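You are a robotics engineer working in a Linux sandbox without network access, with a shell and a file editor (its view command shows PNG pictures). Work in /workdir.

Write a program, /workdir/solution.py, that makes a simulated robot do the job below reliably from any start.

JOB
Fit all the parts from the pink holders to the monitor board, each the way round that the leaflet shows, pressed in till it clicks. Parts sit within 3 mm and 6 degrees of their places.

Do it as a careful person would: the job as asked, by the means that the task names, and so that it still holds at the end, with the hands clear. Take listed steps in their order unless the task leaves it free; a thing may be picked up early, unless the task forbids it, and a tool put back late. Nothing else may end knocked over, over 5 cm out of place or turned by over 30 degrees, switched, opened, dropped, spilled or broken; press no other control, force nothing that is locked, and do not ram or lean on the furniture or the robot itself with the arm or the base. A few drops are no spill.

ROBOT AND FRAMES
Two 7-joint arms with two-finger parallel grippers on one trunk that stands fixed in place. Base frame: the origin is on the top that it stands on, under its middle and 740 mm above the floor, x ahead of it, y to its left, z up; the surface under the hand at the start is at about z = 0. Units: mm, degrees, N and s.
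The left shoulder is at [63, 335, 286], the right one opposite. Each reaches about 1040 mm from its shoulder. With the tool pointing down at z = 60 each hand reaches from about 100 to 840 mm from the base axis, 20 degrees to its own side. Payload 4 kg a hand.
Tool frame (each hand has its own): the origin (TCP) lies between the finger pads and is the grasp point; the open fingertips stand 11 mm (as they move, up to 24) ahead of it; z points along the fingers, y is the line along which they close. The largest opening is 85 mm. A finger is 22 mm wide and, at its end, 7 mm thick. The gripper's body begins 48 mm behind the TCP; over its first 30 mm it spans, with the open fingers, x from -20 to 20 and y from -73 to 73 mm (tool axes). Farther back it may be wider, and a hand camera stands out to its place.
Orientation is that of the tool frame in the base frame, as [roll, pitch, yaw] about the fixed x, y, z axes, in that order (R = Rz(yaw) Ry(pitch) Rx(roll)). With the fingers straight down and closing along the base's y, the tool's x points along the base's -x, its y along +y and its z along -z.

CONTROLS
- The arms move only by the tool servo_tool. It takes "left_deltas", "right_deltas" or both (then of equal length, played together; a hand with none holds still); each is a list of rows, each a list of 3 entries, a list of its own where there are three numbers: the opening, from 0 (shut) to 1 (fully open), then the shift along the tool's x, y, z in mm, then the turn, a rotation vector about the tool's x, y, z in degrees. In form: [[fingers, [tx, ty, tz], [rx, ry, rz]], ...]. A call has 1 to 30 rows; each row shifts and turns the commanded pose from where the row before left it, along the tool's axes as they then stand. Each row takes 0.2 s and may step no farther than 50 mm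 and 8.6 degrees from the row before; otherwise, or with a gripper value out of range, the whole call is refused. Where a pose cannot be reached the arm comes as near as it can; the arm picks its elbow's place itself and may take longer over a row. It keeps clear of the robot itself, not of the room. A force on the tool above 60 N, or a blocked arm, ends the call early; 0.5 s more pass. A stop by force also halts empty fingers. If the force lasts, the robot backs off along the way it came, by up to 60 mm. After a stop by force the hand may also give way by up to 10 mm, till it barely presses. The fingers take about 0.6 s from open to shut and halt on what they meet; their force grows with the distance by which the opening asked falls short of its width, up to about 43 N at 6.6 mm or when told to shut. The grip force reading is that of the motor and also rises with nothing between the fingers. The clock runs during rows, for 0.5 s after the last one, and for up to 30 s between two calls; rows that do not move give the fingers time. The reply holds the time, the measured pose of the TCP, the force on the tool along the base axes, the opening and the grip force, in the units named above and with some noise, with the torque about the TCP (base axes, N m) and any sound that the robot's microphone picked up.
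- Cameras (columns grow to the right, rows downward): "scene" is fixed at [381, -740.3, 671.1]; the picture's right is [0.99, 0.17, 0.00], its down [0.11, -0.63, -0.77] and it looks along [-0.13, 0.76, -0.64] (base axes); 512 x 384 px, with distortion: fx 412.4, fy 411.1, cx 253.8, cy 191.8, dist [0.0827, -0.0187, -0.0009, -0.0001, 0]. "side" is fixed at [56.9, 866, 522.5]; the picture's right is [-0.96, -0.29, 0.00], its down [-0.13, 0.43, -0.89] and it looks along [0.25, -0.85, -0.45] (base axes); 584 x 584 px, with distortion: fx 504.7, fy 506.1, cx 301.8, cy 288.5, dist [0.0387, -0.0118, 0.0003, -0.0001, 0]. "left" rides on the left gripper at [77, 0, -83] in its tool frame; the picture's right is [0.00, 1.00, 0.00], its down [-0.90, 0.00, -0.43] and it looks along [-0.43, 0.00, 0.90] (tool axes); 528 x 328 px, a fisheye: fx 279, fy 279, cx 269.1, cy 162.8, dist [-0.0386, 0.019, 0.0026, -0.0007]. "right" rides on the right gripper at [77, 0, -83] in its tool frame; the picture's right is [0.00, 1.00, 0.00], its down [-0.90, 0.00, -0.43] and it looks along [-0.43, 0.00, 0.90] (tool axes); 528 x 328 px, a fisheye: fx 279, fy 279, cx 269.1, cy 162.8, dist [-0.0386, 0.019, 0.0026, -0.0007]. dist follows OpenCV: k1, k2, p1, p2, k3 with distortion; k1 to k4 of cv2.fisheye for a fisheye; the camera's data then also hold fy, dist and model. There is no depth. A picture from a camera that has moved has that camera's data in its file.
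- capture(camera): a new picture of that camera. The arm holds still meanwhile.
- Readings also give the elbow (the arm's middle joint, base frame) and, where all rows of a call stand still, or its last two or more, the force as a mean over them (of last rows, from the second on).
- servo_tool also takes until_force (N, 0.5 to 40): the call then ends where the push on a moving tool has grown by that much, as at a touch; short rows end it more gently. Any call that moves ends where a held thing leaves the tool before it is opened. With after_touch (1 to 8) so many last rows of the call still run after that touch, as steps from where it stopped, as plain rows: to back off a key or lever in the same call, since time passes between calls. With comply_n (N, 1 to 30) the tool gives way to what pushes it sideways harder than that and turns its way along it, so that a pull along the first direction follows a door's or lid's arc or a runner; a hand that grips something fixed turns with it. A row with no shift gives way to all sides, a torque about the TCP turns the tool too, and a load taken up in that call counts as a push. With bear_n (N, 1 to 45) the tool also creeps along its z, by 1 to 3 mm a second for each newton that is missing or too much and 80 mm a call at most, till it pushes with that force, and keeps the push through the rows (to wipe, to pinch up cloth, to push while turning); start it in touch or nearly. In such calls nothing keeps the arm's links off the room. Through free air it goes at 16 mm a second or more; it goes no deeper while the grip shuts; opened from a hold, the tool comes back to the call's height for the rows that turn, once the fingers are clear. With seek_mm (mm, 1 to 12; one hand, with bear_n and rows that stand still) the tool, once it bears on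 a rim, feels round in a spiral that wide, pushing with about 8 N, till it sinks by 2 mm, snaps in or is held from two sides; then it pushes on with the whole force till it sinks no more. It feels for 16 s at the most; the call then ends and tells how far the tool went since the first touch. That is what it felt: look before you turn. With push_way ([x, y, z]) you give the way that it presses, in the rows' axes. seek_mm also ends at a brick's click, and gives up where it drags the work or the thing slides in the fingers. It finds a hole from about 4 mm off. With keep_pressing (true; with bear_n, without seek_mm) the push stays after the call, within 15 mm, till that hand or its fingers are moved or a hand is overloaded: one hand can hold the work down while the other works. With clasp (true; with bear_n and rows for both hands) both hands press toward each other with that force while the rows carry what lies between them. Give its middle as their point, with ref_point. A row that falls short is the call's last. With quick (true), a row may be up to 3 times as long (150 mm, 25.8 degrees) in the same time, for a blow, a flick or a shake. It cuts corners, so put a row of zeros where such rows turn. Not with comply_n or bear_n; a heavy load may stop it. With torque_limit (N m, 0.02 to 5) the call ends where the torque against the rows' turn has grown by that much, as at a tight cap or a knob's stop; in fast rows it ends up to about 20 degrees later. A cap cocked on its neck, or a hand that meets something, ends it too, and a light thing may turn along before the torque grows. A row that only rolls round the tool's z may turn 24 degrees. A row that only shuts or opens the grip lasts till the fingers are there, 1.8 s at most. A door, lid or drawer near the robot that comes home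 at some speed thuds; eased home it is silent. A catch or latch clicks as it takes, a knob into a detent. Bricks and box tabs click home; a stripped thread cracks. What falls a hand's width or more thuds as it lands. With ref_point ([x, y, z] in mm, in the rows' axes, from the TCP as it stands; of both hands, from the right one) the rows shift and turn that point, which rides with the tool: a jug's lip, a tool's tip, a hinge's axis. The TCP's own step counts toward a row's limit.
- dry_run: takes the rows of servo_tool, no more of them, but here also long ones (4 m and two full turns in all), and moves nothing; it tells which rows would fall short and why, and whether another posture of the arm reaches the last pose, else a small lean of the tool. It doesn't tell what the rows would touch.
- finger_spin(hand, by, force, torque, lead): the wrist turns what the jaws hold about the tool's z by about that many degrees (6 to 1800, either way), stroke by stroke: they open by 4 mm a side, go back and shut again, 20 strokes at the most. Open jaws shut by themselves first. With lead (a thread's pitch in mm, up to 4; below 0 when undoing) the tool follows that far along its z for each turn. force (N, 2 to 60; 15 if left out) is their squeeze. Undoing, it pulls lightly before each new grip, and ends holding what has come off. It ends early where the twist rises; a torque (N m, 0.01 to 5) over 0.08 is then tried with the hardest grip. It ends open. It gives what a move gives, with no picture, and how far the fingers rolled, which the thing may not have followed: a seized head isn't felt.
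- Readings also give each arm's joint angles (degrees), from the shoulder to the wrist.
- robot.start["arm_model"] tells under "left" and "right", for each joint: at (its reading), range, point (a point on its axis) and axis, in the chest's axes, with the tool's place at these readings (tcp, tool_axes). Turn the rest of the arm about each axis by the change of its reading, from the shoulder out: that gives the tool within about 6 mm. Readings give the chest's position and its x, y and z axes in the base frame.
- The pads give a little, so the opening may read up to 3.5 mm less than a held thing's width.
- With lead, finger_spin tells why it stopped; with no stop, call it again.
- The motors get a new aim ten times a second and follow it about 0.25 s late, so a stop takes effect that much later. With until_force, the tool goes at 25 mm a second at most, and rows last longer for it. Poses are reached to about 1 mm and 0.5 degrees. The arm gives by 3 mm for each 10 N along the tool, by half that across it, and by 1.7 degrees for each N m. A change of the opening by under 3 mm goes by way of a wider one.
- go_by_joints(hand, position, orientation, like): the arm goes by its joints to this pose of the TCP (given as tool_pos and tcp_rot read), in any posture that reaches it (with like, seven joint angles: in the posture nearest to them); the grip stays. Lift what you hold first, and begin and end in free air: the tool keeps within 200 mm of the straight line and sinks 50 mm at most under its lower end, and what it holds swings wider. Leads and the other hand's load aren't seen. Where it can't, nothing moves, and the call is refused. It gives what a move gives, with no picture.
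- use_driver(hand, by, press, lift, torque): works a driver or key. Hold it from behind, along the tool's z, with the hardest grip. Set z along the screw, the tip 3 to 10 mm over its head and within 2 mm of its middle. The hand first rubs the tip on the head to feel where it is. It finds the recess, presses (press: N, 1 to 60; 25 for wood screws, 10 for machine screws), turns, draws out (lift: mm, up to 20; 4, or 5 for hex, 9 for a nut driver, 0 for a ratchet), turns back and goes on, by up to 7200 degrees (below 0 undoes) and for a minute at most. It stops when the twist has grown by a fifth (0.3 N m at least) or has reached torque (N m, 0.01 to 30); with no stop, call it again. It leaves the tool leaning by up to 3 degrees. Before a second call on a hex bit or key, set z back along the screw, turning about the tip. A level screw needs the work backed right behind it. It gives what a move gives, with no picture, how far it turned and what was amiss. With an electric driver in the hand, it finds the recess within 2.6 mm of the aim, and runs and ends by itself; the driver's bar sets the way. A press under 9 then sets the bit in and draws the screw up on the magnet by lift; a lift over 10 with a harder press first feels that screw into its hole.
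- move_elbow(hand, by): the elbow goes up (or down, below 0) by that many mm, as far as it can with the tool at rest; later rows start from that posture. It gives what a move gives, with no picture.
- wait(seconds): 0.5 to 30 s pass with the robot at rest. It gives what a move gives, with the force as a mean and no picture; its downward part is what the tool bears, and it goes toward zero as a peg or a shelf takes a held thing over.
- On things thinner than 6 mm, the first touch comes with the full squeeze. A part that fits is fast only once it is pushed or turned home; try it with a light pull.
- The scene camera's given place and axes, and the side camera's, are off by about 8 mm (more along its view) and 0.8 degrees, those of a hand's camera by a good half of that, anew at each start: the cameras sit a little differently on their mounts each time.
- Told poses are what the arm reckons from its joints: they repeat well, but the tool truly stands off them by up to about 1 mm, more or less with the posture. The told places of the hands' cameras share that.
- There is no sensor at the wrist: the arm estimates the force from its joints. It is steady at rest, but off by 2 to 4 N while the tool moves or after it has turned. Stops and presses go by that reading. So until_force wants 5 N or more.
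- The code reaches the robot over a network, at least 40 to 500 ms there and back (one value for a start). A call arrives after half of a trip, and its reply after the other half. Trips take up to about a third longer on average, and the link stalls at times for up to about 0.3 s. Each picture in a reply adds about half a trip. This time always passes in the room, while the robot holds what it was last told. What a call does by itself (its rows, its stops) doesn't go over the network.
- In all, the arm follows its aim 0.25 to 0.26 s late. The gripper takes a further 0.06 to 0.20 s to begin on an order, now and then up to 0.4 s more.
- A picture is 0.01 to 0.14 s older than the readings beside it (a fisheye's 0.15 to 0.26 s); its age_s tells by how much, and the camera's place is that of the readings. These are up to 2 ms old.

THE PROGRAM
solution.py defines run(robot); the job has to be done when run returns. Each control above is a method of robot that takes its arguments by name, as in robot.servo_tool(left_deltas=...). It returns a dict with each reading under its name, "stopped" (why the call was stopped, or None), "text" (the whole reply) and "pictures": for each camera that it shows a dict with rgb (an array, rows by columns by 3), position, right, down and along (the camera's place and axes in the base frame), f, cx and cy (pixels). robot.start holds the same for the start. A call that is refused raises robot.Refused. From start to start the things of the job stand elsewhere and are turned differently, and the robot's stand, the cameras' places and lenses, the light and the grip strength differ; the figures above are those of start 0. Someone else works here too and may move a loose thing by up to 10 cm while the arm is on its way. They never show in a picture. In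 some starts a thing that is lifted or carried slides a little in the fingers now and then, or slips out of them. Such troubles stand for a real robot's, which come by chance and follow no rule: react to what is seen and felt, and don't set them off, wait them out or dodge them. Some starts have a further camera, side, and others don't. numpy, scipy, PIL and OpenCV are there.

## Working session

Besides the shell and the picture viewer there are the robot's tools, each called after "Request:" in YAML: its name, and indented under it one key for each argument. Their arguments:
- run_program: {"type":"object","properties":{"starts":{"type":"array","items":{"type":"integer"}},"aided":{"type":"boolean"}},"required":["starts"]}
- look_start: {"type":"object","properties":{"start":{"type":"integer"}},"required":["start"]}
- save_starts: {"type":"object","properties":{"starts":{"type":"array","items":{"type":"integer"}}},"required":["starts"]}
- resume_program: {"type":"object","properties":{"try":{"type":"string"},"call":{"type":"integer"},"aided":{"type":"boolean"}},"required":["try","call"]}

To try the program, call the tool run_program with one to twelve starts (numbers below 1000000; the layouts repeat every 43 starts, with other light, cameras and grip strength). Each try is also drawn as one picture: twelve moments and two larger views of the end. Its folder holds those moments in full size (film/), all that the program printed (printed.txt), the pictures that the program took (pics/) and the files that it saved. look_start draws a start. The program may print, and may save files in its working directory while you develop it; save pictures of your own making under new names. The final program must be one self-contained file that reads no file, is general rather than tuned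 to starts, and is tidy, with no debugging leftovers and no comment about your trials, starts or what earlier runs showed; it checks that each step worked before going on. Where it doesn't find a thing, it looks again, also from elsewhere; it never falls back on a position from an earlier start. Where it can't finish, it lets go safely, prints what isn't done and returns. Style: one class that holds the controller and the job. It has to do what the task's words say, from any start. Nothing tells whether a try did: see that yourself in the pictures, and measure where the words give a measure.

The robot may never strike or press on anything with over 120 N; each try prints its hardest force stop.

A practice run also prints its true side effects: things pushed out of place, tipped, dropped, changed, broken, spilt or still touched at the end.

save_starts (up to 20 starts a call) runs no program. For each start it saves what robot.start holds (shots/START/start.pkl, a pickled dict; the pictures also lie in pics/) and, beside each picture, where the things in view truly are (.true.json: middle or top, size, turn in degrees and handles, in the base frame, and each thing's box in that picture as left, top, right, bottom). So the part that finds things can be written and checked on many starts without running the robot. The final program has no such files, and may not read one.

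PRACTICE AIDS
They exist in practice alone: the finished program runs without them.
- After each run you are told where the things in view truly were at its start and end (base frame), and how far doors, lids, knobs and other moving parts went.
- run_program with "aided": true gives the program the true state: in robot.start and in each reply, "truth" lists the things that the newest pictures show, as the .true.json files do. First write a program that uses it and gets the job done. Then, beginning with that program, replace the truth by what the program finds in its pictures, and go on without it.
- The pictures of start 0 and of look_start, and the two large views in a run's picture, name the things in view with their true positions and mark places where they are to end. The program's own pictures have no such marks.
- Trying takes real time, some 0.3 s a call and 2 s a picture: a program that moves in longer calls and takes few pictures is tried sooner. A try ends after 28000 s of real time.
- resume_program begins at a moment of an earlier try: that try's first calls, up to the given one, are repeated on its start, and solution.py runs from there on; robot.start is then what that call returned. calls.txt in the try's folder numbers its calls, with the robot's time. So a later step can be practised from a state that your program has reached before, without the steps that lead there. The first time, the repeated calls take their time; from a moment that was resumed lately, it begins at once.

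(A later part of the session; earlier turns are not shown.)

```bash
cd /workdir && cat src/e_survey.py
```

```text
# ---------------------------------------------------------------- maps of the bench

MAP_CORNER, MAP_SIZE = np.array([-150, -750]), np.array([950, 1500])


def height_map(things):
    """The height of the highest thing over each square mm of the bench."""
    heights = np.zeros(MAP_SIZE, np.float32)
    for shape, place in things:
        for solid in shape.solids:
            corners = apply(place, list(itertools.product(*zip(*solid[1:3]))))[:, :2] - MAP_CORNER
            low, high = (np.clip(end, 0, MAP_SIZE).astype(int) for end in (corners.min(0), corners.max(0) + 1))
            area = heights[low[0]:high[0], low[1]:high[1]]
            cells = np.indices(area.shape).reshape(2, -1).T + low + MAP_CORNER + 0.5
            above = apply(inverse(place), np.c_[cells, np.full(len(cells), 2500)])
            depth = cast(body([solid]), above, np.broadcast_to(-place[2, :3], above.shape))[0]
            np.maximum(area, 2500 - depth.reshape(area.shape), out=area)
    return heights


def widened(heights, margin):
    return cv2.dilate(heights, cv2.getStructuringElement(cv2.MORPH_ELLIPSE, (2 * margin + 1,) * 2))


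def height_at(heights, points):
    cells = np.clip(points[..., :2] - MAP_CORNER, 0, MAP_SIZE - 1).astype(int)
    return heights[cells[..., 0], cells[..., 1]]


def clearance(heights, points):
    """How far a set of points, or each of several sets, keeps above a height map."""
    return (points[..., 2] - height_at(heights, points)).min(-1, initial=1e3)


def bench_grid(step, height=0):
    """Points all over the bench; the height is a number or a map."""
    grid = np.dstack(np.meshgrid(np.arange(-20, 740, step), np.arange(-520, 600, step), indexing='ij')).astype(float)
    return np.dstack([grid, height_at(height, grid) if np.ndim(height) else np.full(grid.shape[:2], height)])


def sharpness(view, points):
    """How many pixels of a view fall on a square mm of the bench at these points."""
    offsets = view.pose[:3, 3] - points
    return view.focal.prod() * offsets[..., 2] / np.linalg.norm(offsets, axis=-1) ** 3


def mosaic(views, grid, materials, things):
    """For each material, the share of the views that show it at each point of the grid."""
    total, weight = np.zeros((len(NAMES), *grid.shape[:2]), np.float32), np.full(grid.shape[:2], 0.05)
    for view in views:
        near = np.abs(grid - view.pose[:3, 3]).max(2) < 1.1 * view.pose[2, 3] + 50
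        area = np.ix_(near.any(1), near.any(0))
        if near.any():
            layers, seen = beliefs(view, grid[area], materials, things)
            detail = sharpness(view, grid[area]) * seen
            weight[area] += detail
            for index in {TABLE, *materials}:
                total[index][area] += detail * np.maximum(layers[index], 0)
    return total / weight


def best_views(views, point, things, count=3):
    """The views that show a point in most detail."""
    def shows(view):
        offset, pixel = point - view.pose[:3, 3], project(view, point)
        framed = (pixel > 12).all() and (pixel < np.array(view.rgb.shape[1::-1]) - 12).all()
        return (framed and offset @ view.pose[:3, 2] > 0
                and first_met(view, unit(offset)[None], things)[0][0] > np.linalg.norm(offset) - 20)
    return sorted(filter(shows, views), key=lambda view: -sharpness(view, point))[:count]


# ---------------------------------------------------------------- finding things

def match_slab(layer, step, inside, ring):
    """The pose, facing the robot, at which a rectangle best covers a layer and a ring round it does not.

    Both are given as (x from, x to, y from, y to). Also gives the difference in cover, at best 1.
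    """
    reach = int(math.hypot(max(np.abs(ring[:2])), max(np.abs(ring[2:]))) / step) + 1
    cells = np.dstack(np.meshgrid(*[np.arange(-reach, reach + 1) * step] * 2, indexing='ij'))
    best = -1, None
    for yaw in np.arange(-135, -44, 1.5):
        x, y = np.moveaxis(cells @ yawed(yaw)[:2, :2], 2, 0)
        core, whole = (np.clip(np.minimum.reduce([x - a, b - x, y - c, d - y]) / step + 0.5, 0, 1)
                       for a, b, c, d in (inside, ring))
        kernel = core / core.sum() - (whole - core) / (whole - core).sum()
        scores = cv2.filter2D(layer, -1, kernel, borderType=cv2.BORDER_CONSTANT)
        if scores.max() > best[0]:
            best = scores.max(), yawed(yaw, bench_grid(step).reshape(-1, 3)[scores.argmax()])
    return best[1], best[0]


def find_board(views):
    """The board's pose to a few mm, or None."""
    layer = mosaic(views, bench_grid(2.5, 15), {BOARD}, [(model('stand'), np.eye(4))])[BOARD]
    place, cover = match_slab(layer, 2.5, (-118, 118, -78, 78), (-138, 138, -98, 98))
    return place if cover > 0.3 else None


def find_holders(views, things):
    """The holders as (shape, pose) things; each is told from the other by its sockets."""
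    grid = bench_grid(2.5, 5)
    layer, found = mosaic(views, grid, {PINK}, things)[PINK], []
    for _ in range(2):
        place, cover = match_slab(layer, 2.5, (-76, 76, -128, 128), (-90, 90, -142, 142))
        if cover > 0.3:
            layer[(np.abs(apply(inverse(place), grid)[..., :2]) < (80, 132)).all(2)] = 0
            near = best_views(views, place[:3, 3], things)
            fits = [(model(kind), *fit_edges(near, model(kind), place, LEVEL, (4, 3, 2, 1.5), things, 3))
                    for kind in ('wide holder', 'short holder')]
            found.append(max(fits, key=lambda fit: fit[2])[:2])
    return found


def find_bench(bare):
    """Which points of the grid are on the bench, from the layer of where it shows."""
    labels = ndimage.label(ndimage.binary_opening(bare > 0.4, iterations=2))[0]
    return ndimage.grey_closing(ndimage.binary_fill_holes(labels == np.bincount(labels[labels > 0]).argmax()), 24)


def find_leaflet(views, bare, board):
    """The pose of the leaflet's sheet, from the patch beyond the board where it hides the bench; or None."""
    local = apply(inverse(board), bench_grid(2.5))
    layer = np.maximum(0, 1 - 2 * bare) * (np.abs(local[..., :2] - (0, 185)) < (440, 100)).all(2)
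    place, cover = match_slab(layer, 2.5, (-210, 210, 0, 25), (-235, 235, -25, 25))
    if cover < 0.3:
        return None
    return fit_edges(views, model('sheet'), place @ pose(turn=(LEAFLET_SLOPE, 0, 0)), LEVEL, (4, 3, 2), step=4)[0]


def calibrate(views, board):
    """Corrects the places of one hand camera's views so that all show the same board.

    Gives the correction, the board's pose, and how many views showed the board.
    """
    corners, mount = np.array([(x, y, 20) for x in (-80, 80) for y in (-55, 55)]), np.eye(4)
    for reaches in ((9, 7, 5, 3, 2, 1.5), (6, 4, 2, 1.5)):
        sightings = []
        for view in views:
            place, share = fit_edges([view], model('board'), board, (10, 10, 10, 1, 1, 3), reaches, step=2.5)
            if share > 0.38:
                weight = 200 / math.dist(view.pose[:3, 3], board[:3, 3])
                sightings.append((view.pose, apply(inverse(view.pose) @ place, corners), weight))

        def errors(x):
            wanted = apply(board @ yawed(x[8], (x[6], x[7], 0)), corners)
            return np.concatenate([x * np.r_[[0.05] * 3, [0.5] * 3, [0.02] * 3]] + [
                weight * (apply(eye @ pose(x[:3], x[3:6]), seen) - wanted).ravel() for eye, seen, weight in sightings])

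        x = least_squares(errors, np.zeros(9), loss='cauchy').x
        mount, board = mount @ pose(x[:3], x[3:6]), board @ yawed(x[8], (x[6], x[7], 0))
        for view in views:
            view.pose = view.pose @ pose(x[:3], x[3:6])
    return mount, board, len(sightings)


def fit_part(views, kind, near, ground, things):
    """The part of this kind near a point, on the ground's height map or leaning on the things round it."""
    radius = np.linalg.norm(model(kind).size) / 2 + 3
    around = height_at(ground, near + radius * np.linspace(0, 1, 12)[:, None, None] * sphere(100))
    levels, counts = np.unique(around.round(1), return_counts=True)
    floors = list(levels[np.argsort(-counts)[:3]])
    floors += [level - PIN_LENGTH for level in floors if level in SOCKET_TOPS]
    crowded = any(math.dist(place[:2, 3], near[:2]) < radius + shape.size.max() / 2 < 100 for shape, place in things)
    return search_pose(views, kind, near, floors, things, crowded or len(levels) > 1)


def likeness(views, kind, grid, bench, things):
    """How much each point of the grid looks like the middle of a blob in this kind's colours."""
    shape, points = model(kind), surface(kind, 1.2)
    shares = np.bincount(points.material, points.area, len(NAMES)) / points.area.sum()
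    layers, cells = mosaic(views, grid, set(shape.material), things) * bench, math.sqrt(shape.area) / 2.5
    score = np.zeros(grid.shape[:2])
    for index in set(shape.material):
        inner, outer = (cv2.GaussianBlur(layers[index], (0, 0), cells * width) for width in (0.3, 0.9))
        score += np.minimum(2 * (inner - outer), shares[index])
    return cv2.GaussianBlur(score, (0, 0), 0.3 * cells)


def spot_part(views, kind, bench, ground, things, tries=5):
    """Looks all over the views for a part that is not yet among the things; None where there is none."""
    size, floor = model(kind).size, cv2.blur(widened(ground, 8), (15, 15))
    grids = np.array([bench_grid(2.5, floor + rise) for rise in np.arange(min(size) / 2 + 2, size[2], 18)])
    score, best = np.array([likeness(views, kind, grid, bench, things) for grid in grids]), None
    for _ in range(tries):
        near, peak = grids.reshape(-1, 3)[score.argmax()], score.max()
        score[np.linalg.norm(grids[..., :2] - near[:2], axis=-1) < 10 + size.max() / 2] = 0
        chosen = best_views(views, near, things)
        if peak > 0.1 and chosen and (best is None or best.quality < 0.8):
            part = fit_part(chosen, kind, near, ground, things)
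            if part.quality > (best.quality if best else 0.5):
                best = part
    return best


def find_in_socket(views, kind, seat, things):
    """The part that the views show standing in a socket, or None. It may have the socket's own colour."""
    views = best_views(views, apply(seat, model(kind).centre), things, 4) or views[:1]
    seen = track(views, kind, seat, (1, 1, 2, 2, 2, 2), things)
    return seen if seen.quality > 0.4 and sits(seen, seat, 8) else None
```

```bash
cd /workdir && cat src/d_vision.py; cat x/var_dark.py; cat x/insp2.py x/insp3.py x/v4.py
```

```text
# ---------------------------------------------------------------- pictures

def project(view, points):
    local = (points - view.pose[:3, 3]) @ view.pose[:3, :3]
    radius = np.hypot(local[..., 0], local[..., 1]) + 1e-9
    angle = np.arctan2(radius, local[..., 2])
    bent = angle * np.polyval([*view.dist[::-1], 1], angle * angle)
    return local[..., :2] * (bent / radius)[..., None] * view.focal + view.centre


def rays_of(view, pixels):
    offset = (pixels - view.centre) / view.focal
    bent = np.linalg.norm(offset, axis=-1, keepdims=True) + 1e-9
    angle = bent
    for _ in range(4):
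        angle = bent / np.polyval([*view.dist[::-1], 1], angle * angle)
    return np.concatenate([offset / bent * np.sin(angle), np.cos(angle)], -1) @ view.pose[:3, :3].T


def sample(image, pixels, order=cv2.INTER_LINEAR):
    """The image's values at a 2D array of pixel positions; zero outside."""
    return cv2.remap(image, pixels.astype(np.float32), None, order)


def first_met(view, rays, things):
    """How far each ray goes till it meets the camera's own fingers or a (shape, pose) thing, and what material."""
    nearest, material = np.full(len(rays), np.inf), np.zeros(len(rays), int)
    for shape, place in [view.fingers, *things]:
        eye, local = apply(inverse(place), view.pose[:3, 3]), rays @ place[:3, :3]
        passing = np.linalg.norm(np.cross(local, shape.centre - eye), axis=1)
        chosen = np.flatnonzero(passing < np.linalg.norm(shape.size) / 2)
        if len(chosen):
            distance, face = cast(shape, eye, local[chosen])
            nearer = distance < nearest[chosen]
            nearest[chosen[nearer]], material[chosen[nearer]] = distance[nearer], shape.material[face[nearer] // 3]
    return nearest, material


def colour_bins(rgb):
    """Sorts colours by brightness and by two colour differences, most finely near grey."""
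    root = np.sqrt(np.clip(rgb, 0, 290) + 6)
    level = root.mean(-1)
    tint = np.clip(24 + 7.5 * np.arcsinh(np.diff(root) / level[..., None] / 0.15), 0, 47).astype(int)
    return (level.astype(int) * 48 + tint[..., 0]) * 48 + tint[..., 1]


@lru_cache(None)
def densities():
    """For each material, how likely each colour bin is under the room's light and shade."""
    random, count, rows = np.random.default_rng(0), 60000, []
    for colour, darkest, gloss in MATERIALS.values():
        lit = colour * random.uniform(darkest, 1.25, (count, 1)) * random.normal(1, 0.02 + gloss / 800, (count, 3))
        bins = colour_bins(lit + random.exponential(1, (count, 1)) * gloss + random.normal(0, 2, (count, 3)))
        counts = np.bincount(bins, minlength=18 * 48 * 48).reshape(18, 48, 48)
        rows.append(ndimage.gaussian_filter(counts / count, 0.7).ravel())
    return np.array(rows, np.float32)


def belief(own, other):
    """From -1 (surely the other density's colour) to 1 (surely its own)."""
    return (own - other) / (own + other + 2e-5)


def tints(rgb):
    """The logs of red and of blue over green, and the brightness, of a picture's well-lit pixels."""
    pixels = cv2.blur(np.float32(rgb), (3, 3))[::3, ::3].reshape(-1, 3) + 1
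    pixels = pixels[(pixels[:, 1] > 55) & (pixels.max(1) < 250)]
    return np.log(pixels[:, ::2] / pixels[:, 1:2]), pixels[:, 1]


def table_tint(rgb):
    """The table's tint in a wide view: the bluest of the common pale ones."""
    counts = ndimage.gaussian_filter(np.histogram2d(*tints(rgb)[0].T, 80, [(-0.4, 0.4)] * 2)[0], 1)
    peaks = np.argwhere((counts == ndimage.maximum_filter(counts, 7)) & (counts > 0.15 * counts.max()))
    return peaks[np.argmax(peaks @ (-1, 1))] * 0.01 - 0.395


def table_colour(rgb, tint):
    """The colour of the lit table in a picture, or None where too little of it shows."""
    own, brightness = tints(rgb)
    chosen = np.abs(own - tint).max(1) < 0.04
    if chosen.sum() < 500:
        return None
    return np.exp(np.insert(np.median(own[chosen], 0), 1, 0)) * np.percentile(brightness[chosen], 70)


# ---------------------------------------------------------------- fitting a model's edges

LEVEL = 5, 5, 0.01, 0.01, 0.01, 10


def find_edges(view, shape, place, reach, things=(), step=1.5):
    """Looks across each visible edge of the placed shape, up to reach pixels, for the edge in the picture.

    Gives the edges' points, their offsets in pixels, the offsets' change per mm of shift, and their strengths.
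    """
    eye = view.pose[:3, 3]
    local_eye = apply(inverse(place), eye)
    points, along = outline(shape, local_eye, step)
    points, along = apply(place, points), along @ place[:3, :3].T
    pixels = project(view, points)
    tangent = project(view, points + 0.1 * along) - pixels
    across = unit(tangent[:, ::-1] * [1, -1])
    distance = np.linalg.norm(points - eye, axis=1)
    rays = rays_of(view, pixels[:, None] + np.array([-2.2, -0.4, 0.4, 2.2])[:, None] * across[:, None]).reshape(-1, 3)
    face = cast(shape, local_eye, rays @ place[:3, :3])[1].reshape(-1, 4)
    material = np.where(face < 0, -1, shape.material[face // 3])
    keep = cast(shape, local_eye, unit(points - eye) @ place[:3, :3])[0] > distance - 0.08
    crease = (face[:, 1] % 3 != face[:, 2] % 3) & (face[:, 0] == face[:, 1]) & (face[:, 2] == face[:, 3])
    keep &= (material[:, 1] != material[:, 2]) | crease
    keep &= first_met(view, rays, things)[0].reshape(-1, 4).min(1) > distance - 2
    keep &= np.linalg.norm(tangent, axis=1) * distance > 0.03 * view.focal[0]
    keep &= (pixels > 6).all(1) & (pixels < np.array(view.rgb.shape[1::-1]) - 7).all(1)
    points, pixels, across, material = points[keep], pixels[keep], across[keep], material[keep]
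    if not len(points):
        return points, np.zeros(0), points, np.zeros(0)
    steps = np.arange(-reach - 0.75, reach + 0.76, 0.25)
    profile = sample(view.smooth, pixels[:, None] + steps[:, None] * across[:, None], cv2.INTER_CUBIC)
    change = profile[:, 4:] - profile[:, :-4]
    strength = np.linalg.norm(change, axis=2)
    colours = np.sqrt([colour for colour, _, _ in MATERIALS.values()])
    expected = unit(colours[material[:, 2]] - colours[material[:, 1]])
    known = (material[:, 1:3] >= 0).all(1) & (material[:, 1] != material[:, 2])
    known &= (material[:, 1:3] != SILVER).all(1)
    strength *= np.where(known[:, None], np.clip((unit(change) * expected[:, None]).sum(2) + 0.5, 0.1, 1), 1)
    steps, rows = steps[2:-2], np.arange(len(points))
    peaks = (strength[:, 1:-1] >= strength[:, :-2]) & (strength[:, 1:-1] >= strength[:, 2:])
    best = 1 + (strength[:, 1:-1] * peaks * (1 - 0.5 * (steps[1:-1] / reach) ** 2)).argmax(1)
    before, peak, after = (strength[rows, best + k] for k in (-1, 0, 1))
    offset = steps[best] + 0.125 * np.clip((before - after) / (before - 2 * peak + after - 1e-9), -1, 1)
    slope = np.stack([((project(view, points + 0.1 * axis) - pixels) * across).sum(1) * 10 for axis in np.eye(3)], 1)
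    return points, offset, slope, np.clip(peak * peaks[rows, best - 1] / 0.7 - 0.2, 0, 1)


def robust_solve(matrix, wanted, weight, scale, spread, so_far):
    """Least squares that shrugs off rows beyond the scale; so_far + result is held near zero by the spread."""
    result, prior = np.zeros(len(spread)), 1 / np.asarray(spread, float) ** 2
    for _ in range(8):
        weighted = matrix.T * weight / (1 + ((matrix @ result - wanted) / scale) ** 2)
        result = np.linalg.solve(weighted @ matrix + np.diag(prior), weighted @ wanted - prior * so_far)
    return result


def fit_edges(views, shape, place, spread, reaches=(2.5, 2, 1.5), things=(), step=1.5, axes=np.eye(3)):
    """Refines a pose, and tells what share of the model's edges then lies on edges of the pictures.

    The spread says how far the pose may shift along and turn about the axes. With several views each may
    be a little out of place, as the arm's true pose depends on its posture.
    """
    frame = np.kron(np.eye(2), axes)
    spread = np.r_[spread, np.full(3 * len(views), 0.25 if len(views) > 1 else 1e-3)]
    total, share = np.zeros(len(spread)), 0.0
    for reach in reaches:
        pivot, rows, wanted, weight = apply(place, shape.centre), [], [], []
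        for index, view in enumerate(views):
            own = slice(6 + 3 * index, 9 + 3 * index)
            points, offset, slope, strength = find_edges(view, shape, pose(total[own]) @ place, reach, things, step)
            rows.append(np.c_[np.c_[slope, np.radians(np.cross(points - pivot, slope))] @ frame,
                              np.zeros((len(points), 3 * len(views)))])
            rows[-1][:, own] = slope
            wanted.append(offset)
            weight.append(strength)
        rows, wanted, weight = np.vstack(rows), np.concatenate(wanted), np.concatenate(weight)
        change = robust_solve(rows, wanted, weight, reach / 3, spread, total)
        total += change
        place = pose(pivot + axes @ change[:3], axes @ change[3:6]) @ pose(-pivot) @ place
        share = (weight * np.exp(-((rows @ change - wanted) / 0.7) ** 2)).sum() / (len(weight) + 10)
    return place, share


# ---------------------------------------------------------------- searching for a part's pose

@lru_cache(None)
def surface(kind, step):
    """A part's surface points, and from which of 300 directions no other bit of the part hides each."""
    shape = model(kind)
    result = skin(shape, step * math.sqrt(shape.area) / 20)
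    result.directions = sphere(300).astype(np.float32)
    rays = result.directions[:, None] + np.zeros_like(result.normals)
    rays += result.normals * np.maximum(0, 0.1 - (rays * result.normals).sum(2, keepdims=True))
    origins = (result.points + 0.05 * result.normals + np.zeros_like(rays)).reshape(-1, 3)
    result.shown = np.isinf(cast(shape, origins, rays.reshape(-1, 3))[0]).reshape(300, -1) * result.area
    return result


def beliefs(view, points, materials, things):
    """For a grid of points, the belief that each material shows there and not what is known to lie behind.

    The table's layer stands for the holders too. Also tells which of the points the view can see.
    """
    offsets, pixels = points - view.pose[:3, 3], project(view, points)
    met = first_met(view, unit(offsets).reshape(-1, 3), things)
    nearest, behind = (found.reshape(points.shape[:2]) for found in met)
    seen = sample(np.ones(view.rgb.shape[:2], np.float32), pixels) > 0.99
    seen &= ndimage.minimum_filter(nearest, 3) > np.linalg.norm(offsets, axis=2) - 3
    bins, density = colour_bins(sample(view.rgb, pixels, cv2.INTER_CUBIC)), densities()
    bare = background = density[list({TABLE, PINK} - materials)].max(0)[bins]
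    for shift in ((0, 0), (0, 2), (0, -2), (2, 0), (-2, 0)):
        background = np.maximum(background, density[np.roll(behind, shift, (0, 1)), bins])
    layers = np.zeros((len(NAMES), *bins.shape), np.float32)
    layers[TABLE] = seen & (belief(bare, density[WHITE][bins]) > 0.6)
    for index in materials:
        others = density[list(materials - {index})].sum(0)
        layers[index] = seen * belief(density[index][bins], np.maximum(background, 0.3 * others[bins]))
    return layers, seen


def make_patch(view, kind, place, things):
    """The beliefs in a part's materials over a square cut from a view, looking straight at a place."""
    shape, eye = model(kind), view.pose[:3, 3]
    along, scale = unit(place - eye), math.dist(place, eye) / view.focal[0]
    right = unit(np.cross(view.pose[:3, 1], along))
    axes = np.array([right, np.cross(along, right), along])
    half = int((np.linalg.norm(shape.size) / 2 + 16) / scale)
    grid = np.dstack(np.meshgrid(*[np.arange(-half, half + 1)] * 2))
    layers, seen = beliefs(view, place + scale * grid @ axes[:2], set(shape.material), things)
    lens = np.array([[view.focal[0], 0, half], [0, view.focal[0], half], [0, 0, 1]])
    return SimpleNamespace(eye=eye, lens=lens @ np.c_[axes, -axes @ eye], layers=layers - np.float32(0.15) * seen)


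def colour_scores(patches, kind, places, step):
    """For each pose, over how much of the part its colours agree with the patches, less where they don't."""
    shape, points = model(kind), surface(kind, step)
    corners = np.c_[points.points, np.ones(len(points.points))].T.astype(np.float32)
    shiny = points.material == SILVER
    score = np.zeros(len(places))
    for patch in patches:
        size = patch.layers.shape[1]
        toward = unit(np.einsum('ni,nij->nj', patch.eye - apply(places, shape.centre), places[:, :3, :3]))
        toward = toward.astype(np.float32)
        weight = np.maximum(0, toward @ points.normals.T) * points.shown[(toward @ points.directions.T).argmax(1)]
        weight[:, shiny] *= np.clip(2 * places[:, 2, :3] @ points.normals[shiny].T, 0.1, 1)
        u, v, depth = np.swapaxes((patch.lens @ places).astype(np.float32), 0, 1) @ corners
        v = np.clip(v / depth, 0, size - 1) + (points.material * size).astype(np.float32)
        score += (weight * cv2.remap(patch.layers.reshape(-1, size), u / depth, v, cv2.INTER_LINEAR)).sum(1)
    return score / len(patches) / shape.area


def climb(score, places, pivot, spread, rounds, axes=np.eye(3), count=30):
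    """Improves each pose by random trials that narrow round the best of them."""
    random = np.random.default_rng(0)
    for width in np.geomspace(1, 0.2, rounds):
        twists = random.normal(size=(len(places) * count, 6)) * spread * width @ np.kron(np.eye(2), axes).T
        twists[::count] = 0
        trials = np.repeat(places, count, 0)
        centres = apply(trials, pivot)
        trials[:, :3, :3] = Rotation.from_rotvec(twists[:, 3:], degrees=True).as_matrix() @ trials[:, :3, :3]
        trials[:, :3, 3] = centres + twists[:, :3] - trials[:, :3, :3] @ pivot
        scores = score(trials).reshape(-1, count)
        places = trials[np.arange(len(places)) * count + scores.argmax(1)]
    return places, scores.max(1)


def distinct(kind, places, scores, count):
    """The best few poses that look clearly different."""
    places, chosen = places[np.argsort(-scores)], []
    while len(places) and len(chosen) < count:
        chosen.append(places[0])
        agreeing = (places[:, :3, :3] * places[0, :3, :3]).sum(1)
        along = 1 if kind in ROUND else np.abs(agreeing[:, 0]) if kind in EITHER_WAY else agreeing[:, 0]
        places = places[np.minimum(agreeing[:, 2], along) < 0.92]
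    return np.array(chosen)


def turns_with(ups):
    """Orientations that point each of these directions of a part up, at every 15 degrees about the vertical."""
    angles = [(spin, -math.atan2(math.hypot(x, y), z), -math.atan2(y, x))
              for x, y, z in ups for spin in np.arange(24) * np.pi / 12]
    turns = np.tile(np.eye(4), (len(angles), 1, 1))
    turns[:, :3, :3] = Rotation.from_euler('ZYZ', angles).as_matrix()
    return turns


@lru_cache(None)
def hull(kind):
    points = shell(SHAPES[kind], 6)
    return points[ConvexHull(points).vertices]


@lru_cache(None)
def resting_turns(kind):
    """The orientations in which a part can rest on a flat surface."""
    planes, centre, ups = ConvexHull(hull(kind)).equations, model(kind).centre, [np.array([0, 0, 1])]
    for normal, offset in zip(planes[:, :3], planes[:, 3]):
        foot = centre - (normal @ centre + offset) * normal
        if (planes @ [*foot, 1]).max() < 0.3 and (ups @ -normal).max() < 0.99:
            ups.append(-normal)
    return turns_with(ups)


def lowest(kind, places):
    return (places[..., 2, :3] @ hull(kind).T).min(-1) + places[..., 2, 3]


def search_pose(views, kind, near, floors, things, leaning):
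    """The part that best explains the views near a place, whichever way up; a good fit has a quality near 1.

    It rests at one of the heights given as floors or, where leaning is allowed, anyhow between them.
    """
    shape = model(kind)
    patches = [make_patch(view, kind, near, things) for view in views]

    def scorer(step, slack):
        def score(trials):
            low = lowest(kind, trials)
            astray = np.maximum(0, np.maximum(min(floors) - low, low - max(floors)) - slack)
            return colour_scores(patches, kind, trials, step) - 0.03 * astray
        return score

    def refined(place, spread, bonus):
        place, share = fit_edges(views, shape, place, spread, things=things)
        return SimpleNamespace(kind=kind, place=place, quality=fine(place[None])[0] + share + bonus, edges=share)

    coarse, fine = scorer(3.2, 4), scorer(1.2, 1)
    places = resting_turns(kind).copy()
    places[:, :2, 3] = near[:2] - places[:, :2, :3] @ shape.centre
    places[:, 2, 3] = -lowest(kind, places)
    shifts = np.array([pose(shift) for shift in itertools.product(*[np.linspace(-9, 9, 5)] * 2, floors)])
    scores = np.array([coarse(shift @ places) for shift in shifts])
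    places = distinct(kind, shifts[scores.argmax(0)] @ places, scores.max(0), 30)
    places, scores = climb(coarse, places, shape.centre, (2, 2, 0, 0, 0, 7), 4)
    places, scores = climb(fine, distinct(kind, places, scores, 10), shape.centre, (1.3, 1.3, 0, 0, 0, 3), 7)
    finalists = [(place, LEVEL, 0.06) for place in distinct(kind, places, scores, 5)]
    if leaning:
        centre, places = apply(places[scores.argmax()], shape.centre), turns_with(sphere(110))
        places[:, :3, 3] = centre - places[:, :3, :3] @ shape.centre
        places = np.vstack([distinct(kind, places, coarse(places), 30), [place for place, _, _ in finalists]])
        places, scores = climb(coarse, places, shape.centre, (2, 2, 2, 7, 7, 7), 6)
        places, scores = climb(fine, distinct(kind, places, scores, 6), shape.centre, (0.8, 0.8, 0.8, 4, 4, 4), 8)
        places = [*distinct(kind, places, scores, 4), finalists[0][0]]
        finalists += [(place, (5, 5, 5, 15, 15, 15), 0) for place in places]
    results = [refined(*finalist) for finalist in finalists]
    best = np.argmax([part.quality for part in results])
    for angle in (0, 180):
        twin = results[best].place @ pose(shape.centre) @ yawed(angle) @ pose(-shape.centre)
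        places, scores = climb(fine, np.array([twin] * 3), shape.centre, (2, 2, 0, 0, 0, 1), 6)
        results.append(refined(places[scores.argmax()], *finalists[best][1:]))
    return max(results, key=lambda part: part.quality)


def track(views, kind, place, spread, things, axes=np.eye(3)):
    """The part that best explains the views close to a pose where it is expected."""
    shape, middle = model(kind), apply(place, model(kind).centre)
    patches = [make_patch(view, kind, middle, things) for view in views]

    def score(trials):
        turns = Rotation.from_matrix(trials[:, :3, :3] @ place[:3, :3].T).as_rotvec(degrees=True)
        astray = np.c_[(apply(trials, shape.centre) - middle) @ axes, turns @ axes] / np.maximum(spread, 0.5)
        return colour_scores(patches, kind, trials, 1.2) - 0.008 * (astray ** 2).sum(1)

    found, scores = climb(score, np.array([place] * 3), shape.centre, spread, 7, axes)
    results = []
    for start, bonus in ((place, 0.08), (found[scores.argmax()], 0)):
        fitted, share = fit_edges(views, shape, start, spread, (3, 2, 1.5), things, axes=axes)
        quality = score(fitted[None])[0] + share + bonus
        results.append(SimpleNamespace(kind=kind, place=fitted, quality=quality, edges=share))
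    return max(results, key=lambda part: part.quality)


def pin_spin(views, place):
    """How far a buzzer at about this pose is turned about its axis, by the bright tips of its pins."""
    angles, steps = np.radians(np.arange(180)), np.arange(-64, 65) / 4
    pins = 6.4 * np.c_[np.cos(angles), np.sin(angles)]
    shifts = np.array(list(itertools.product(np.arange(-20, 21) / 4, repeat=2)))[:, None]
    plane, support = np.dstack([*np.meshgrid(steps, steps), np.full((len(steps),) * 2, 0.5)]), 0
    ring = cv2.circle(np.zeros((19, 19), np.uint8), (9, 9), 9, 1)
    for view in views:
        grey = sample(view.smooth.mean(2), project(view, apply(place, plane)), cv2.INTER_CUBIC)
        grey = cv2.GaussianBlur(grey, (0, 0), 1.5)
        spots = np.maximum(0.01, grey - ndimage.percentile_filter(grey, 75, footprint=ring))
        first, second = (np.sqrt(np.abs(sample(spots, 4 * (shifts + side * pins - steps[0])))) for side in (1, -1))
        support = support + (first * second * np.exp(-(shifts ** 2).sum(2) / 60)).max(0)
    return float(ndimage.gaussian_filter1d(support, 2, mode='wrap').argmax())
for m in ('red','yellow','orange','blue'):
    c,d,g_=MATERIALS[m]; MATERIALS[m]=(c,0.15,g_)
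densities.cache_clear()
from runlog import *
import os,sys,time
name=sys.argv[1]; g=search_pose.__globals__
if os.path.exists(f'x/var_{name}.py'): exec(open(f'x/var_{name}.py').read(),g)
out=[]; rng=np.random.default_rng(0)
for f in sorted(os.listdir('x/insp')):
    for run,c,V,S,part,t in pickle.load(open('x/insp/'+f,'rb')):
        for v in V: v.rgb=np.float32(v.rgb); v.smooth=np.sqrt(cv2.GaussianBlur(v.rgb,(0,0),0.5)+8)
        k=part.kind; near=apply(part.place,model(k).centre)+(*rng.normal(0,1,2),0); t0=time.time()
        s=g['fit_part'](V,k,near,height_map([(model('board'),S.board),*S.holders]),allthings(S,part))
        out.append((run,c,k,s.place,s.quality,s.edges,t,time.time()-t0,part.place))
pickle.dump(out,open(f'x/i2_{name}.pkl','wb'))
from runlog import *
import sys
def errs(k,P,t):
    c,yaw,tilt=describe(k,P); m=360//symmetry(k) if k not in ROUND else None
    dy=0 if m is None or 60<t['tilt']<120 else abs((yaw-t['yaw']+m/2)%m-m/2)
    if m and 60<t['tilt']<120: dy=0
    return np.linalg.norm(c-t['centre']),dy,abs(tilt-t['tilt'])
for name in sys.argv[1:]:
    D=pickle.load(open(f'x/i2_{name}.pkl','rb')); E=np.array([errs(d[2],d[3],d[6]) for d in D])
    print(name,len(D),'mean',np.minimum(E,10).mean(0).round(2).tolist(),'quality %.3f'%np.mean([d[4] for d in D]),'time %.1f'%np.mean([d[7] for d in D]))
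    for d,e in zip(D,E):
        if e[0]>3.5 or e[1]>8 or e[2]>10: print('   ',d[0],d[1],d[2],e.round(1),'q %.2f e %.2f'%d[4:6],'true tilt',d[6]['tilt'],'survey err',np.round(errs(d[2],d[8],d[6]),1))
from runlog import *
g=search_pose.__globals__
R=load('028_start51'); X=np.array([337.,-86,10]); S=state(R,727)
T=allthings(S); T=[t for t in T if t[0] is not model('red fuse')]; ground=height_map([(model('board'),S.board),*S.holders])
sets=[[view_at(R,c) for c in range(a,b+1) if R.at(c)[0]=='capture'] for a,b in ((718,727),(728,758),(759,790),(791,822),(823,855),(865,897))]
v=sets[0][1]; print([sample(v.rgb,project(v,np.array([[[337.,-86,z]]])))[0,0].round() for z in (2,5,8,11)])
for dark in (0.35,0.25,0.15,0.1):
    c,d,gl=MATERIALS['red']; MATERIALS['red']=(c,dark,gl); densities.cache_clear()
    out=[]
    for V in sets:
        s=fit_part(best_views(V,X,T),'red fuse',X,ground,T); out.append('%.2f/%.2f t%.0f'%(s.quality,s.edges,describe('red fuse',s.place)[2]))
    print(dark,out)
```

```bash
cd /workdir && cat src/b_geometry.py src/c_hand.py
```

```text
# ---------------------------------------------------------------- geometry

def pose(shift=(0, 0, 0), turn=(0, 0, 0)):
    matrix = np.eye(4)
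    matrix[:3, :3] = Rotation.from_rotvec(turn, degrees=True).as_matrix()
    matrix[:3, 3] = shift
    return matrix


def yawed(angle, shift=(0, 0, 0)):
    return pose(shift, (0, 0, angle))


def apply(matrix, points):
    """Moves points by one pose or by a stack of poses."""
    moved = np.asarray(points) @ np.swapaxes(matrix[..., :3, :3], -1, -2)
    return moved + (matrix[..., None, :3, 3] if np.ndim(points) > 1 else matrix[..., :3, 3])


def inverse(matrix):
    return np.linalg.inv(matrix)


def unit(vectors):
    return vectors / (np.linalg.norm(vectors, axis=-1, keepdims=True) + 1e-12)


def rotation_of(matrix):
    return Rotation.from_matrix(matrix[:3, :3]).as_rotvec(degrees=True)


def angle_between(first, second):
    return float(np.linalg.norm(rotation_of(inverse(first) @ second)))


def sphere(count):
    """Directions spread evenly over the sphere."""
    index = np.arange(count)
    z = 1 - (2 * index + 1) / count
    return np.c_[np.sqrt(1 - z * z) * np.cos(2.39996 * index), np.sqrt(1 - z * z) * np.sin(2.39996 * index), z]


def spaced(low, high, step, least=1):
    count = max(least, round((high - low) / step))
    return low + (np.arange(count) + 0.5) * (high - low) / count


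def body(solids):
    materials, low, high, rounded = zip(*solids)
    low, high = np.array(low, float), np.array(high, float)
    size = high.max(0) - low.min(0)
    return SimpleNamespace(solids=solids, material=np.array([NAMES.index(name) for name in materials]), low=low,
                           high=high, rounded=rounded, centre=low.min(0) + size / 2, size=size,
                           area=np.sort(size)[1:].prod())


@lru_cache(None)
def model(kind):
    return body(SHAPES[kind])


def cast(shape, origin, rays):
    """Distance along each ray to the shape (inf where it misses) and the face met: 3 * solid + axis."""
    rays = np.where(np.abs(rays) < 1e-7, 1e-7, rays).astype(np.float32)
    origin = np.broadcast_to(origin, rays.shape).astype(np.float32)
    best, face = np.full(len(rays), np.inf, np.float32), np.full(len(rays), -1)
    for index, (low, high, rounded) in enumerate(zip(shape.low, shape.high, shape.rounded)):
        first, second = (np.float32(low) - origin).T / rays.T, (np.float32(high) - origin).T / rays.T
        near, far = np.minimum(first, second), np.maximum(first, second)
        if rounded:
            offset = origin[:, :2] - np.float32(low + high)[:2] / 2
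            flat = (rays[:, :2] ** 2).sum(1)
            middle = -(offset * rays[:, :2]).sum(1) / flat
            inside = ((high[0] - low[0]) / 2) ** 2 - ((offset + middle[:, None] * rays[:, :2]) ** 2).sum(1)
            half = np.where(inside > 0, np.sqrt(np.abs(inside) / flat), -1)
            near[:2], far[:2] = middle - half, middle + half
        entry, leave = near.max(0), far.min(0)
        hit = (entry < leave) & (leave > 0) & (entry < best)
        best[hit], face[hit] = entry[hit], 3 * index + near[:, hit].argmax(0)
    return best, face


def shell(solids, step):
    """Points all over the faces and edges of some solids."""
    found = []
    for _, low, high, rounded in solids:
        size = np.subtract(high, low)
        grid = np.array(list(itertools.product(*[np.linspace(-1, 1, math.ceil(side / step) + 1) for side in size])))
        grid = grid[np.abs(grid).max(1) == 1]
        if rounded:
            grid[:, :2] = unit(grid[:, :2]) * np.abs(grid[:, :2]).max(1, keepdims=True)
        found.append(low + (grid + 1) * size / 2)
    return np.vstack(found)


def skin(shape, step):
    """Points on the outer surface of a shape, with their normals, areas and materials."""
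    rows = []
    for low, high, rounded, material in zip(shape.low, shape.high, shape.rounded, shape.material):
        middle, size = (low + high) / 2, high - low
        for axis, end in itertools.product((2,) if rounded else range(3), (0, 1)):
            spans = [spaced(low[k], high[k], step, 1 + (size[k] > 2)) if k != axis else [(low, high)[end][k]]
                     for k in range(3)]
            points = list(itertools.product(*spans))
            area = size.prod() / size[axis] / len(points)
            rows += [(*point, *np.eye(3)[axis] * (2 * end - 1), area, material) for point in points
                     if not rounded or math.dist(point[:2], middle[:2]) < size[0] / 2]
        if rounded:
            places = list(itertools.product(spaced(0, 2 * np.pi, 2 * step / size[0], 6), spaced(low[2], high[2], step)))
            for angle, z in places:
                normal = np.array([math.cos(angle), math.sin(angle), 0])
                rows.append((*(middle + normal * size[0] / 2)[:2], z, *normal,
                             np.pi * size[0] * size[2] / len(places), material))
    rows = np.array(rows, np.float32)
    outside = cast(shape, rows[:, :3] + 0.02 * rows[:, 3:6], rows[:, 3:6])[0] > 0.25
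    rows = rows[outside & (rows[:, 6] > 0.05 * step ** 2)]
    return SimpleNamespace(points=rows[:, :3], normals=rows[:, 3:6], area=rows[:, 6], material=rows[:, 7].astype(int))


def outline(shape, eye, step):
    """Points on the edges of a shape seen from the eye, hidden ones included, with their directions."""
    rows = []
    for low, high, rounded in zip(shape.low, shape.high, shape.rounded):
        middle, size = (low + high) / 2, high - low
        if rounded:
            facing = math.atan2(*(eye - middle)[1::-1])
            grazing = math.acos(min(1, size[0] / 2 / math.dist(eye[:2], middle[:2])))
            places = [(angle, z, False) for angle in spaced(0, 2 * np.pi, 2 * step / size[0], 6)
                      for z in (low[2], high[2])]
            places += [(facing + side, z, True) for side in (grazing, -grazing) for z in spaced(low[2], high[2], step)]
            for angle, z, upright in places:
                c, s = math.cos(angle), math.sin(angle)
                rows.append((middle[0] + c * size[0] / 2, middle[1] + s * size[0] / 2, z,
                             *((0, 0, 1) if upright else (-s, c, 0))))
            continue
        for axis in np.flatnonzero(size > 2.5):
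            spans = [spaced(low[k] + 0.8, high[k] - 0.8, step) if k == axis else (low[k], high[k]) for k in range(3)]
            rows += [(*point, *np.eye(3)[axis]) for point in itertools.product(*spans)]
    rows = np.array(rows)
    return rows[:, :3], rows[:, 3:]


# ---------------------------------------------------------------- arms and hands

SIDES = {'left': 1, 'right': -1}
OTHER = {'left': 'right', 'right': 'left'}
UPPER_ARM, FOREARM, HAND = 420.8, 314.4, 309.5
JOINT_SIGNS = {'left': np.array([-1, 1, 1, 1, 1, 1, 1]), 'right': np.array([1, 1, -1, 1, -1, 1, -1])}
JOINT_LIMITS = np.array([[-175, 175], [-126, 126], [-175, 175], [2, 145], [-175, 175], [-117, 117], [-175, 175]])
FULL_OPENING = 85
CAMERA = np.array([77, 0, -83])
CAMERA_AXIS = np.array([-0.43, 0, 0.903])
DOWN = pose(turn=(0, 180, 0))
HAND_BODY = [disc('black', 0, 0, 39, -140, -48), box('black', 84, 0, 44, 36, -119, -75),
             box('black', 20, 0, 130, 94, -155, -135), disc('white', 0, 0, 47, -310, -155)]


def shoulder(hand):
    return np.array([60, 332 * SIDES[hand], 285.7])


def tip(opening):
    """How far the fingertips stand ahead of the TCP."""
    return math.sqrt(57.5 ** 2 - (opening / 2 - 5.7) ** 2) - 33


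def facing(point, yaw, pitch, distance):
    """The tool pose, turned so from pointing down, at which the camera looks straight at a point."""
    turn = yawed(yaw) @ pose(turn=(0, pitch, 0)) @ DOWN
    return pose(point - apply(turn, CAMERA + distance * CAMERA_AXIS)) @ turn


def finger_solids(opening):
    """The two pads, their backs, and the links that carry them."""
    half, end = opening / 2, tip(opening)
    return [box('black', 0, side * (half + inner + thick / 2), width, thick, end - back, end - front)
            for inner, thick, width, back, front in (
                (0, 7.5, 22, 38, 0), (7.5, 6.5, 15, 38, 6.5), (0, 30, 36, 58, 36), (-3, 74 - half, 40, 100, 54))
            for side in (-1, 1)]


@lru_cache(None)
def hand_points(opening, step):
    """Points all over a hand in its tool frame, closest together on the fingers."""
    fingers = finger_solids(opening)
    return np.vstack([shell(fingers[:4], step), shell(fingers[4:] + HAND_BODY[:2], step + 6), shell(HAND_BODY[2:], 25)])


@lru_cache(None)
def pad_points(opening):
    return shell(finger_solids(opening)[:2], 4)


def arm_at(hand, joints):
    """For rows of joint angles, the tool's poses and points along the middle of the arm."""
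    angles = np.atleast_2d(joints) * JOINT_SIGNS[hand]
    upper = Rotation.from_euler('ZYZ', angles[:, :3], degrees=True)
    lower = upper * Rotation.from_euler('Y', angles[:, 3:4], degrees=True)
    last = lower * Rotation.from_euler('ZYZ', angles[:, 4:] + (0, 0, 180), degrees=True)
    elbow = shoulder(hand) + upper.apply((0, 0, UPPER_ARM))
    wrist = elbow + lower.apply((0, 0, FOREARM))
    tools = np.tile(np.eye(4), (len(angles), 1, 1))
    tools[:, :3, :3], tools[:, :3, 3] = last.as_matrix(), wrist + last.apply((0, 0, HAND))
    return tools, elbow[:, None] + np.linspace(0, 1, 9)[:, None] * (wrist - elbow)[:, None]


def postures(hand, tool):
    """The joint angles that put a hand at a pose, and how awkward each set is, the easiest first."""
    wrist = tool[:3, 3] - HAND * tool[:3, 2]
    span, axis = math.dist(wrist, shoulder(hand)), unit(wrist - shoulder(hand))
    if not 200 < span < UPPER_ARM + FOREARM - 15 or abs(axis[2]) > 0.999:
        return np.zeros((0, 7)), np.zeros(0)
    along = (span ** 2 + UPPER_ARM ** 2 - FOREARM ** 2) / (2 * span)
    up, swivel = unit((0, 0, 1) - axis * axis[2]), np.radians(np.arange(-75, 76, 7.5))[:, None]
    radial = np.cos(swivel) * up + np.sin(swivel) * np.cross(axis, up)
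    elbows = shoulder(hand) + along * axis + math.sqrt(UPPER_ARM ** 2 - along ** 2) * radial
    upper, lower = unit(elbows - shoulder(hand)), unit(wrist - elbows)
    hinge = unit(np.cross(upper, lower))

    def three_joints(turns):
        return np.c_[np.arctan2(turns[:, 1, 2], turns[:, 0, 2]), np.arccos(np.clip(turns[:, 2, 2], -1, 1)),
                     np.arctan2(turns[:, 2, 1], -turns[:, 2, 0])]

    angles = np.degrees(np.c_[
        three_joints(np.stack([np.cross(hinge, upper), hinge, upper], 2)), np.arccos((upper * lower).sum(1)),
        three_joints(np.stack([np.cross(hinge, lower), hinge, lower], 1) @ tool[:3, :3] * (-1, -1, 1))])
    angles = np.vstack([angles, angles * (1, -1, 1, 1, 1, 1, 1) + (180, 0, 180, 0, 0, 0, 0)])
    angles = np.vstack([angles, angles * (1, 1, 1, 1, 1, -1, 1) + (0, 0, 0, 0, 180, 0, 180)])
    angles = (angles * JOINT_SIGNS[hand] + 180) % 360 - 180
    margin = np.minimum(angles - JOINT_LIMITS[:, 0], JOINT_LIMITS[:, 1] - angles)
    costs = (np.tile(swivel[:, 0] / 0.8, 4) ** 2 + (np.maximum(0, 1 - margin / 20) ** 2).sum(1) * 2
             + ((angles[:, [0, 2, 4]] / 130) ** 2).sum(1) + np.maximum(0, 1 - np.abs(angles[:, 5]) / 15)
             + np.maximum(0, 2.5 - angles[:, 3] / 25) ** 2)
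    beside_other_arm = np.linalg.norm((np.linspace(tool[:3, 3], wrist, 7)[1:] - shoulder(OTHER[hand]))[:, :2], axis=1)
    costs += max(0, 25 - beside_other_arm.min() / 5) ** 2 * (tool[2, 3] < 300)
    order = [index for index in np.argsort(costs) if margin[index].min() > 3]
    return angles[order], costs[order]
```

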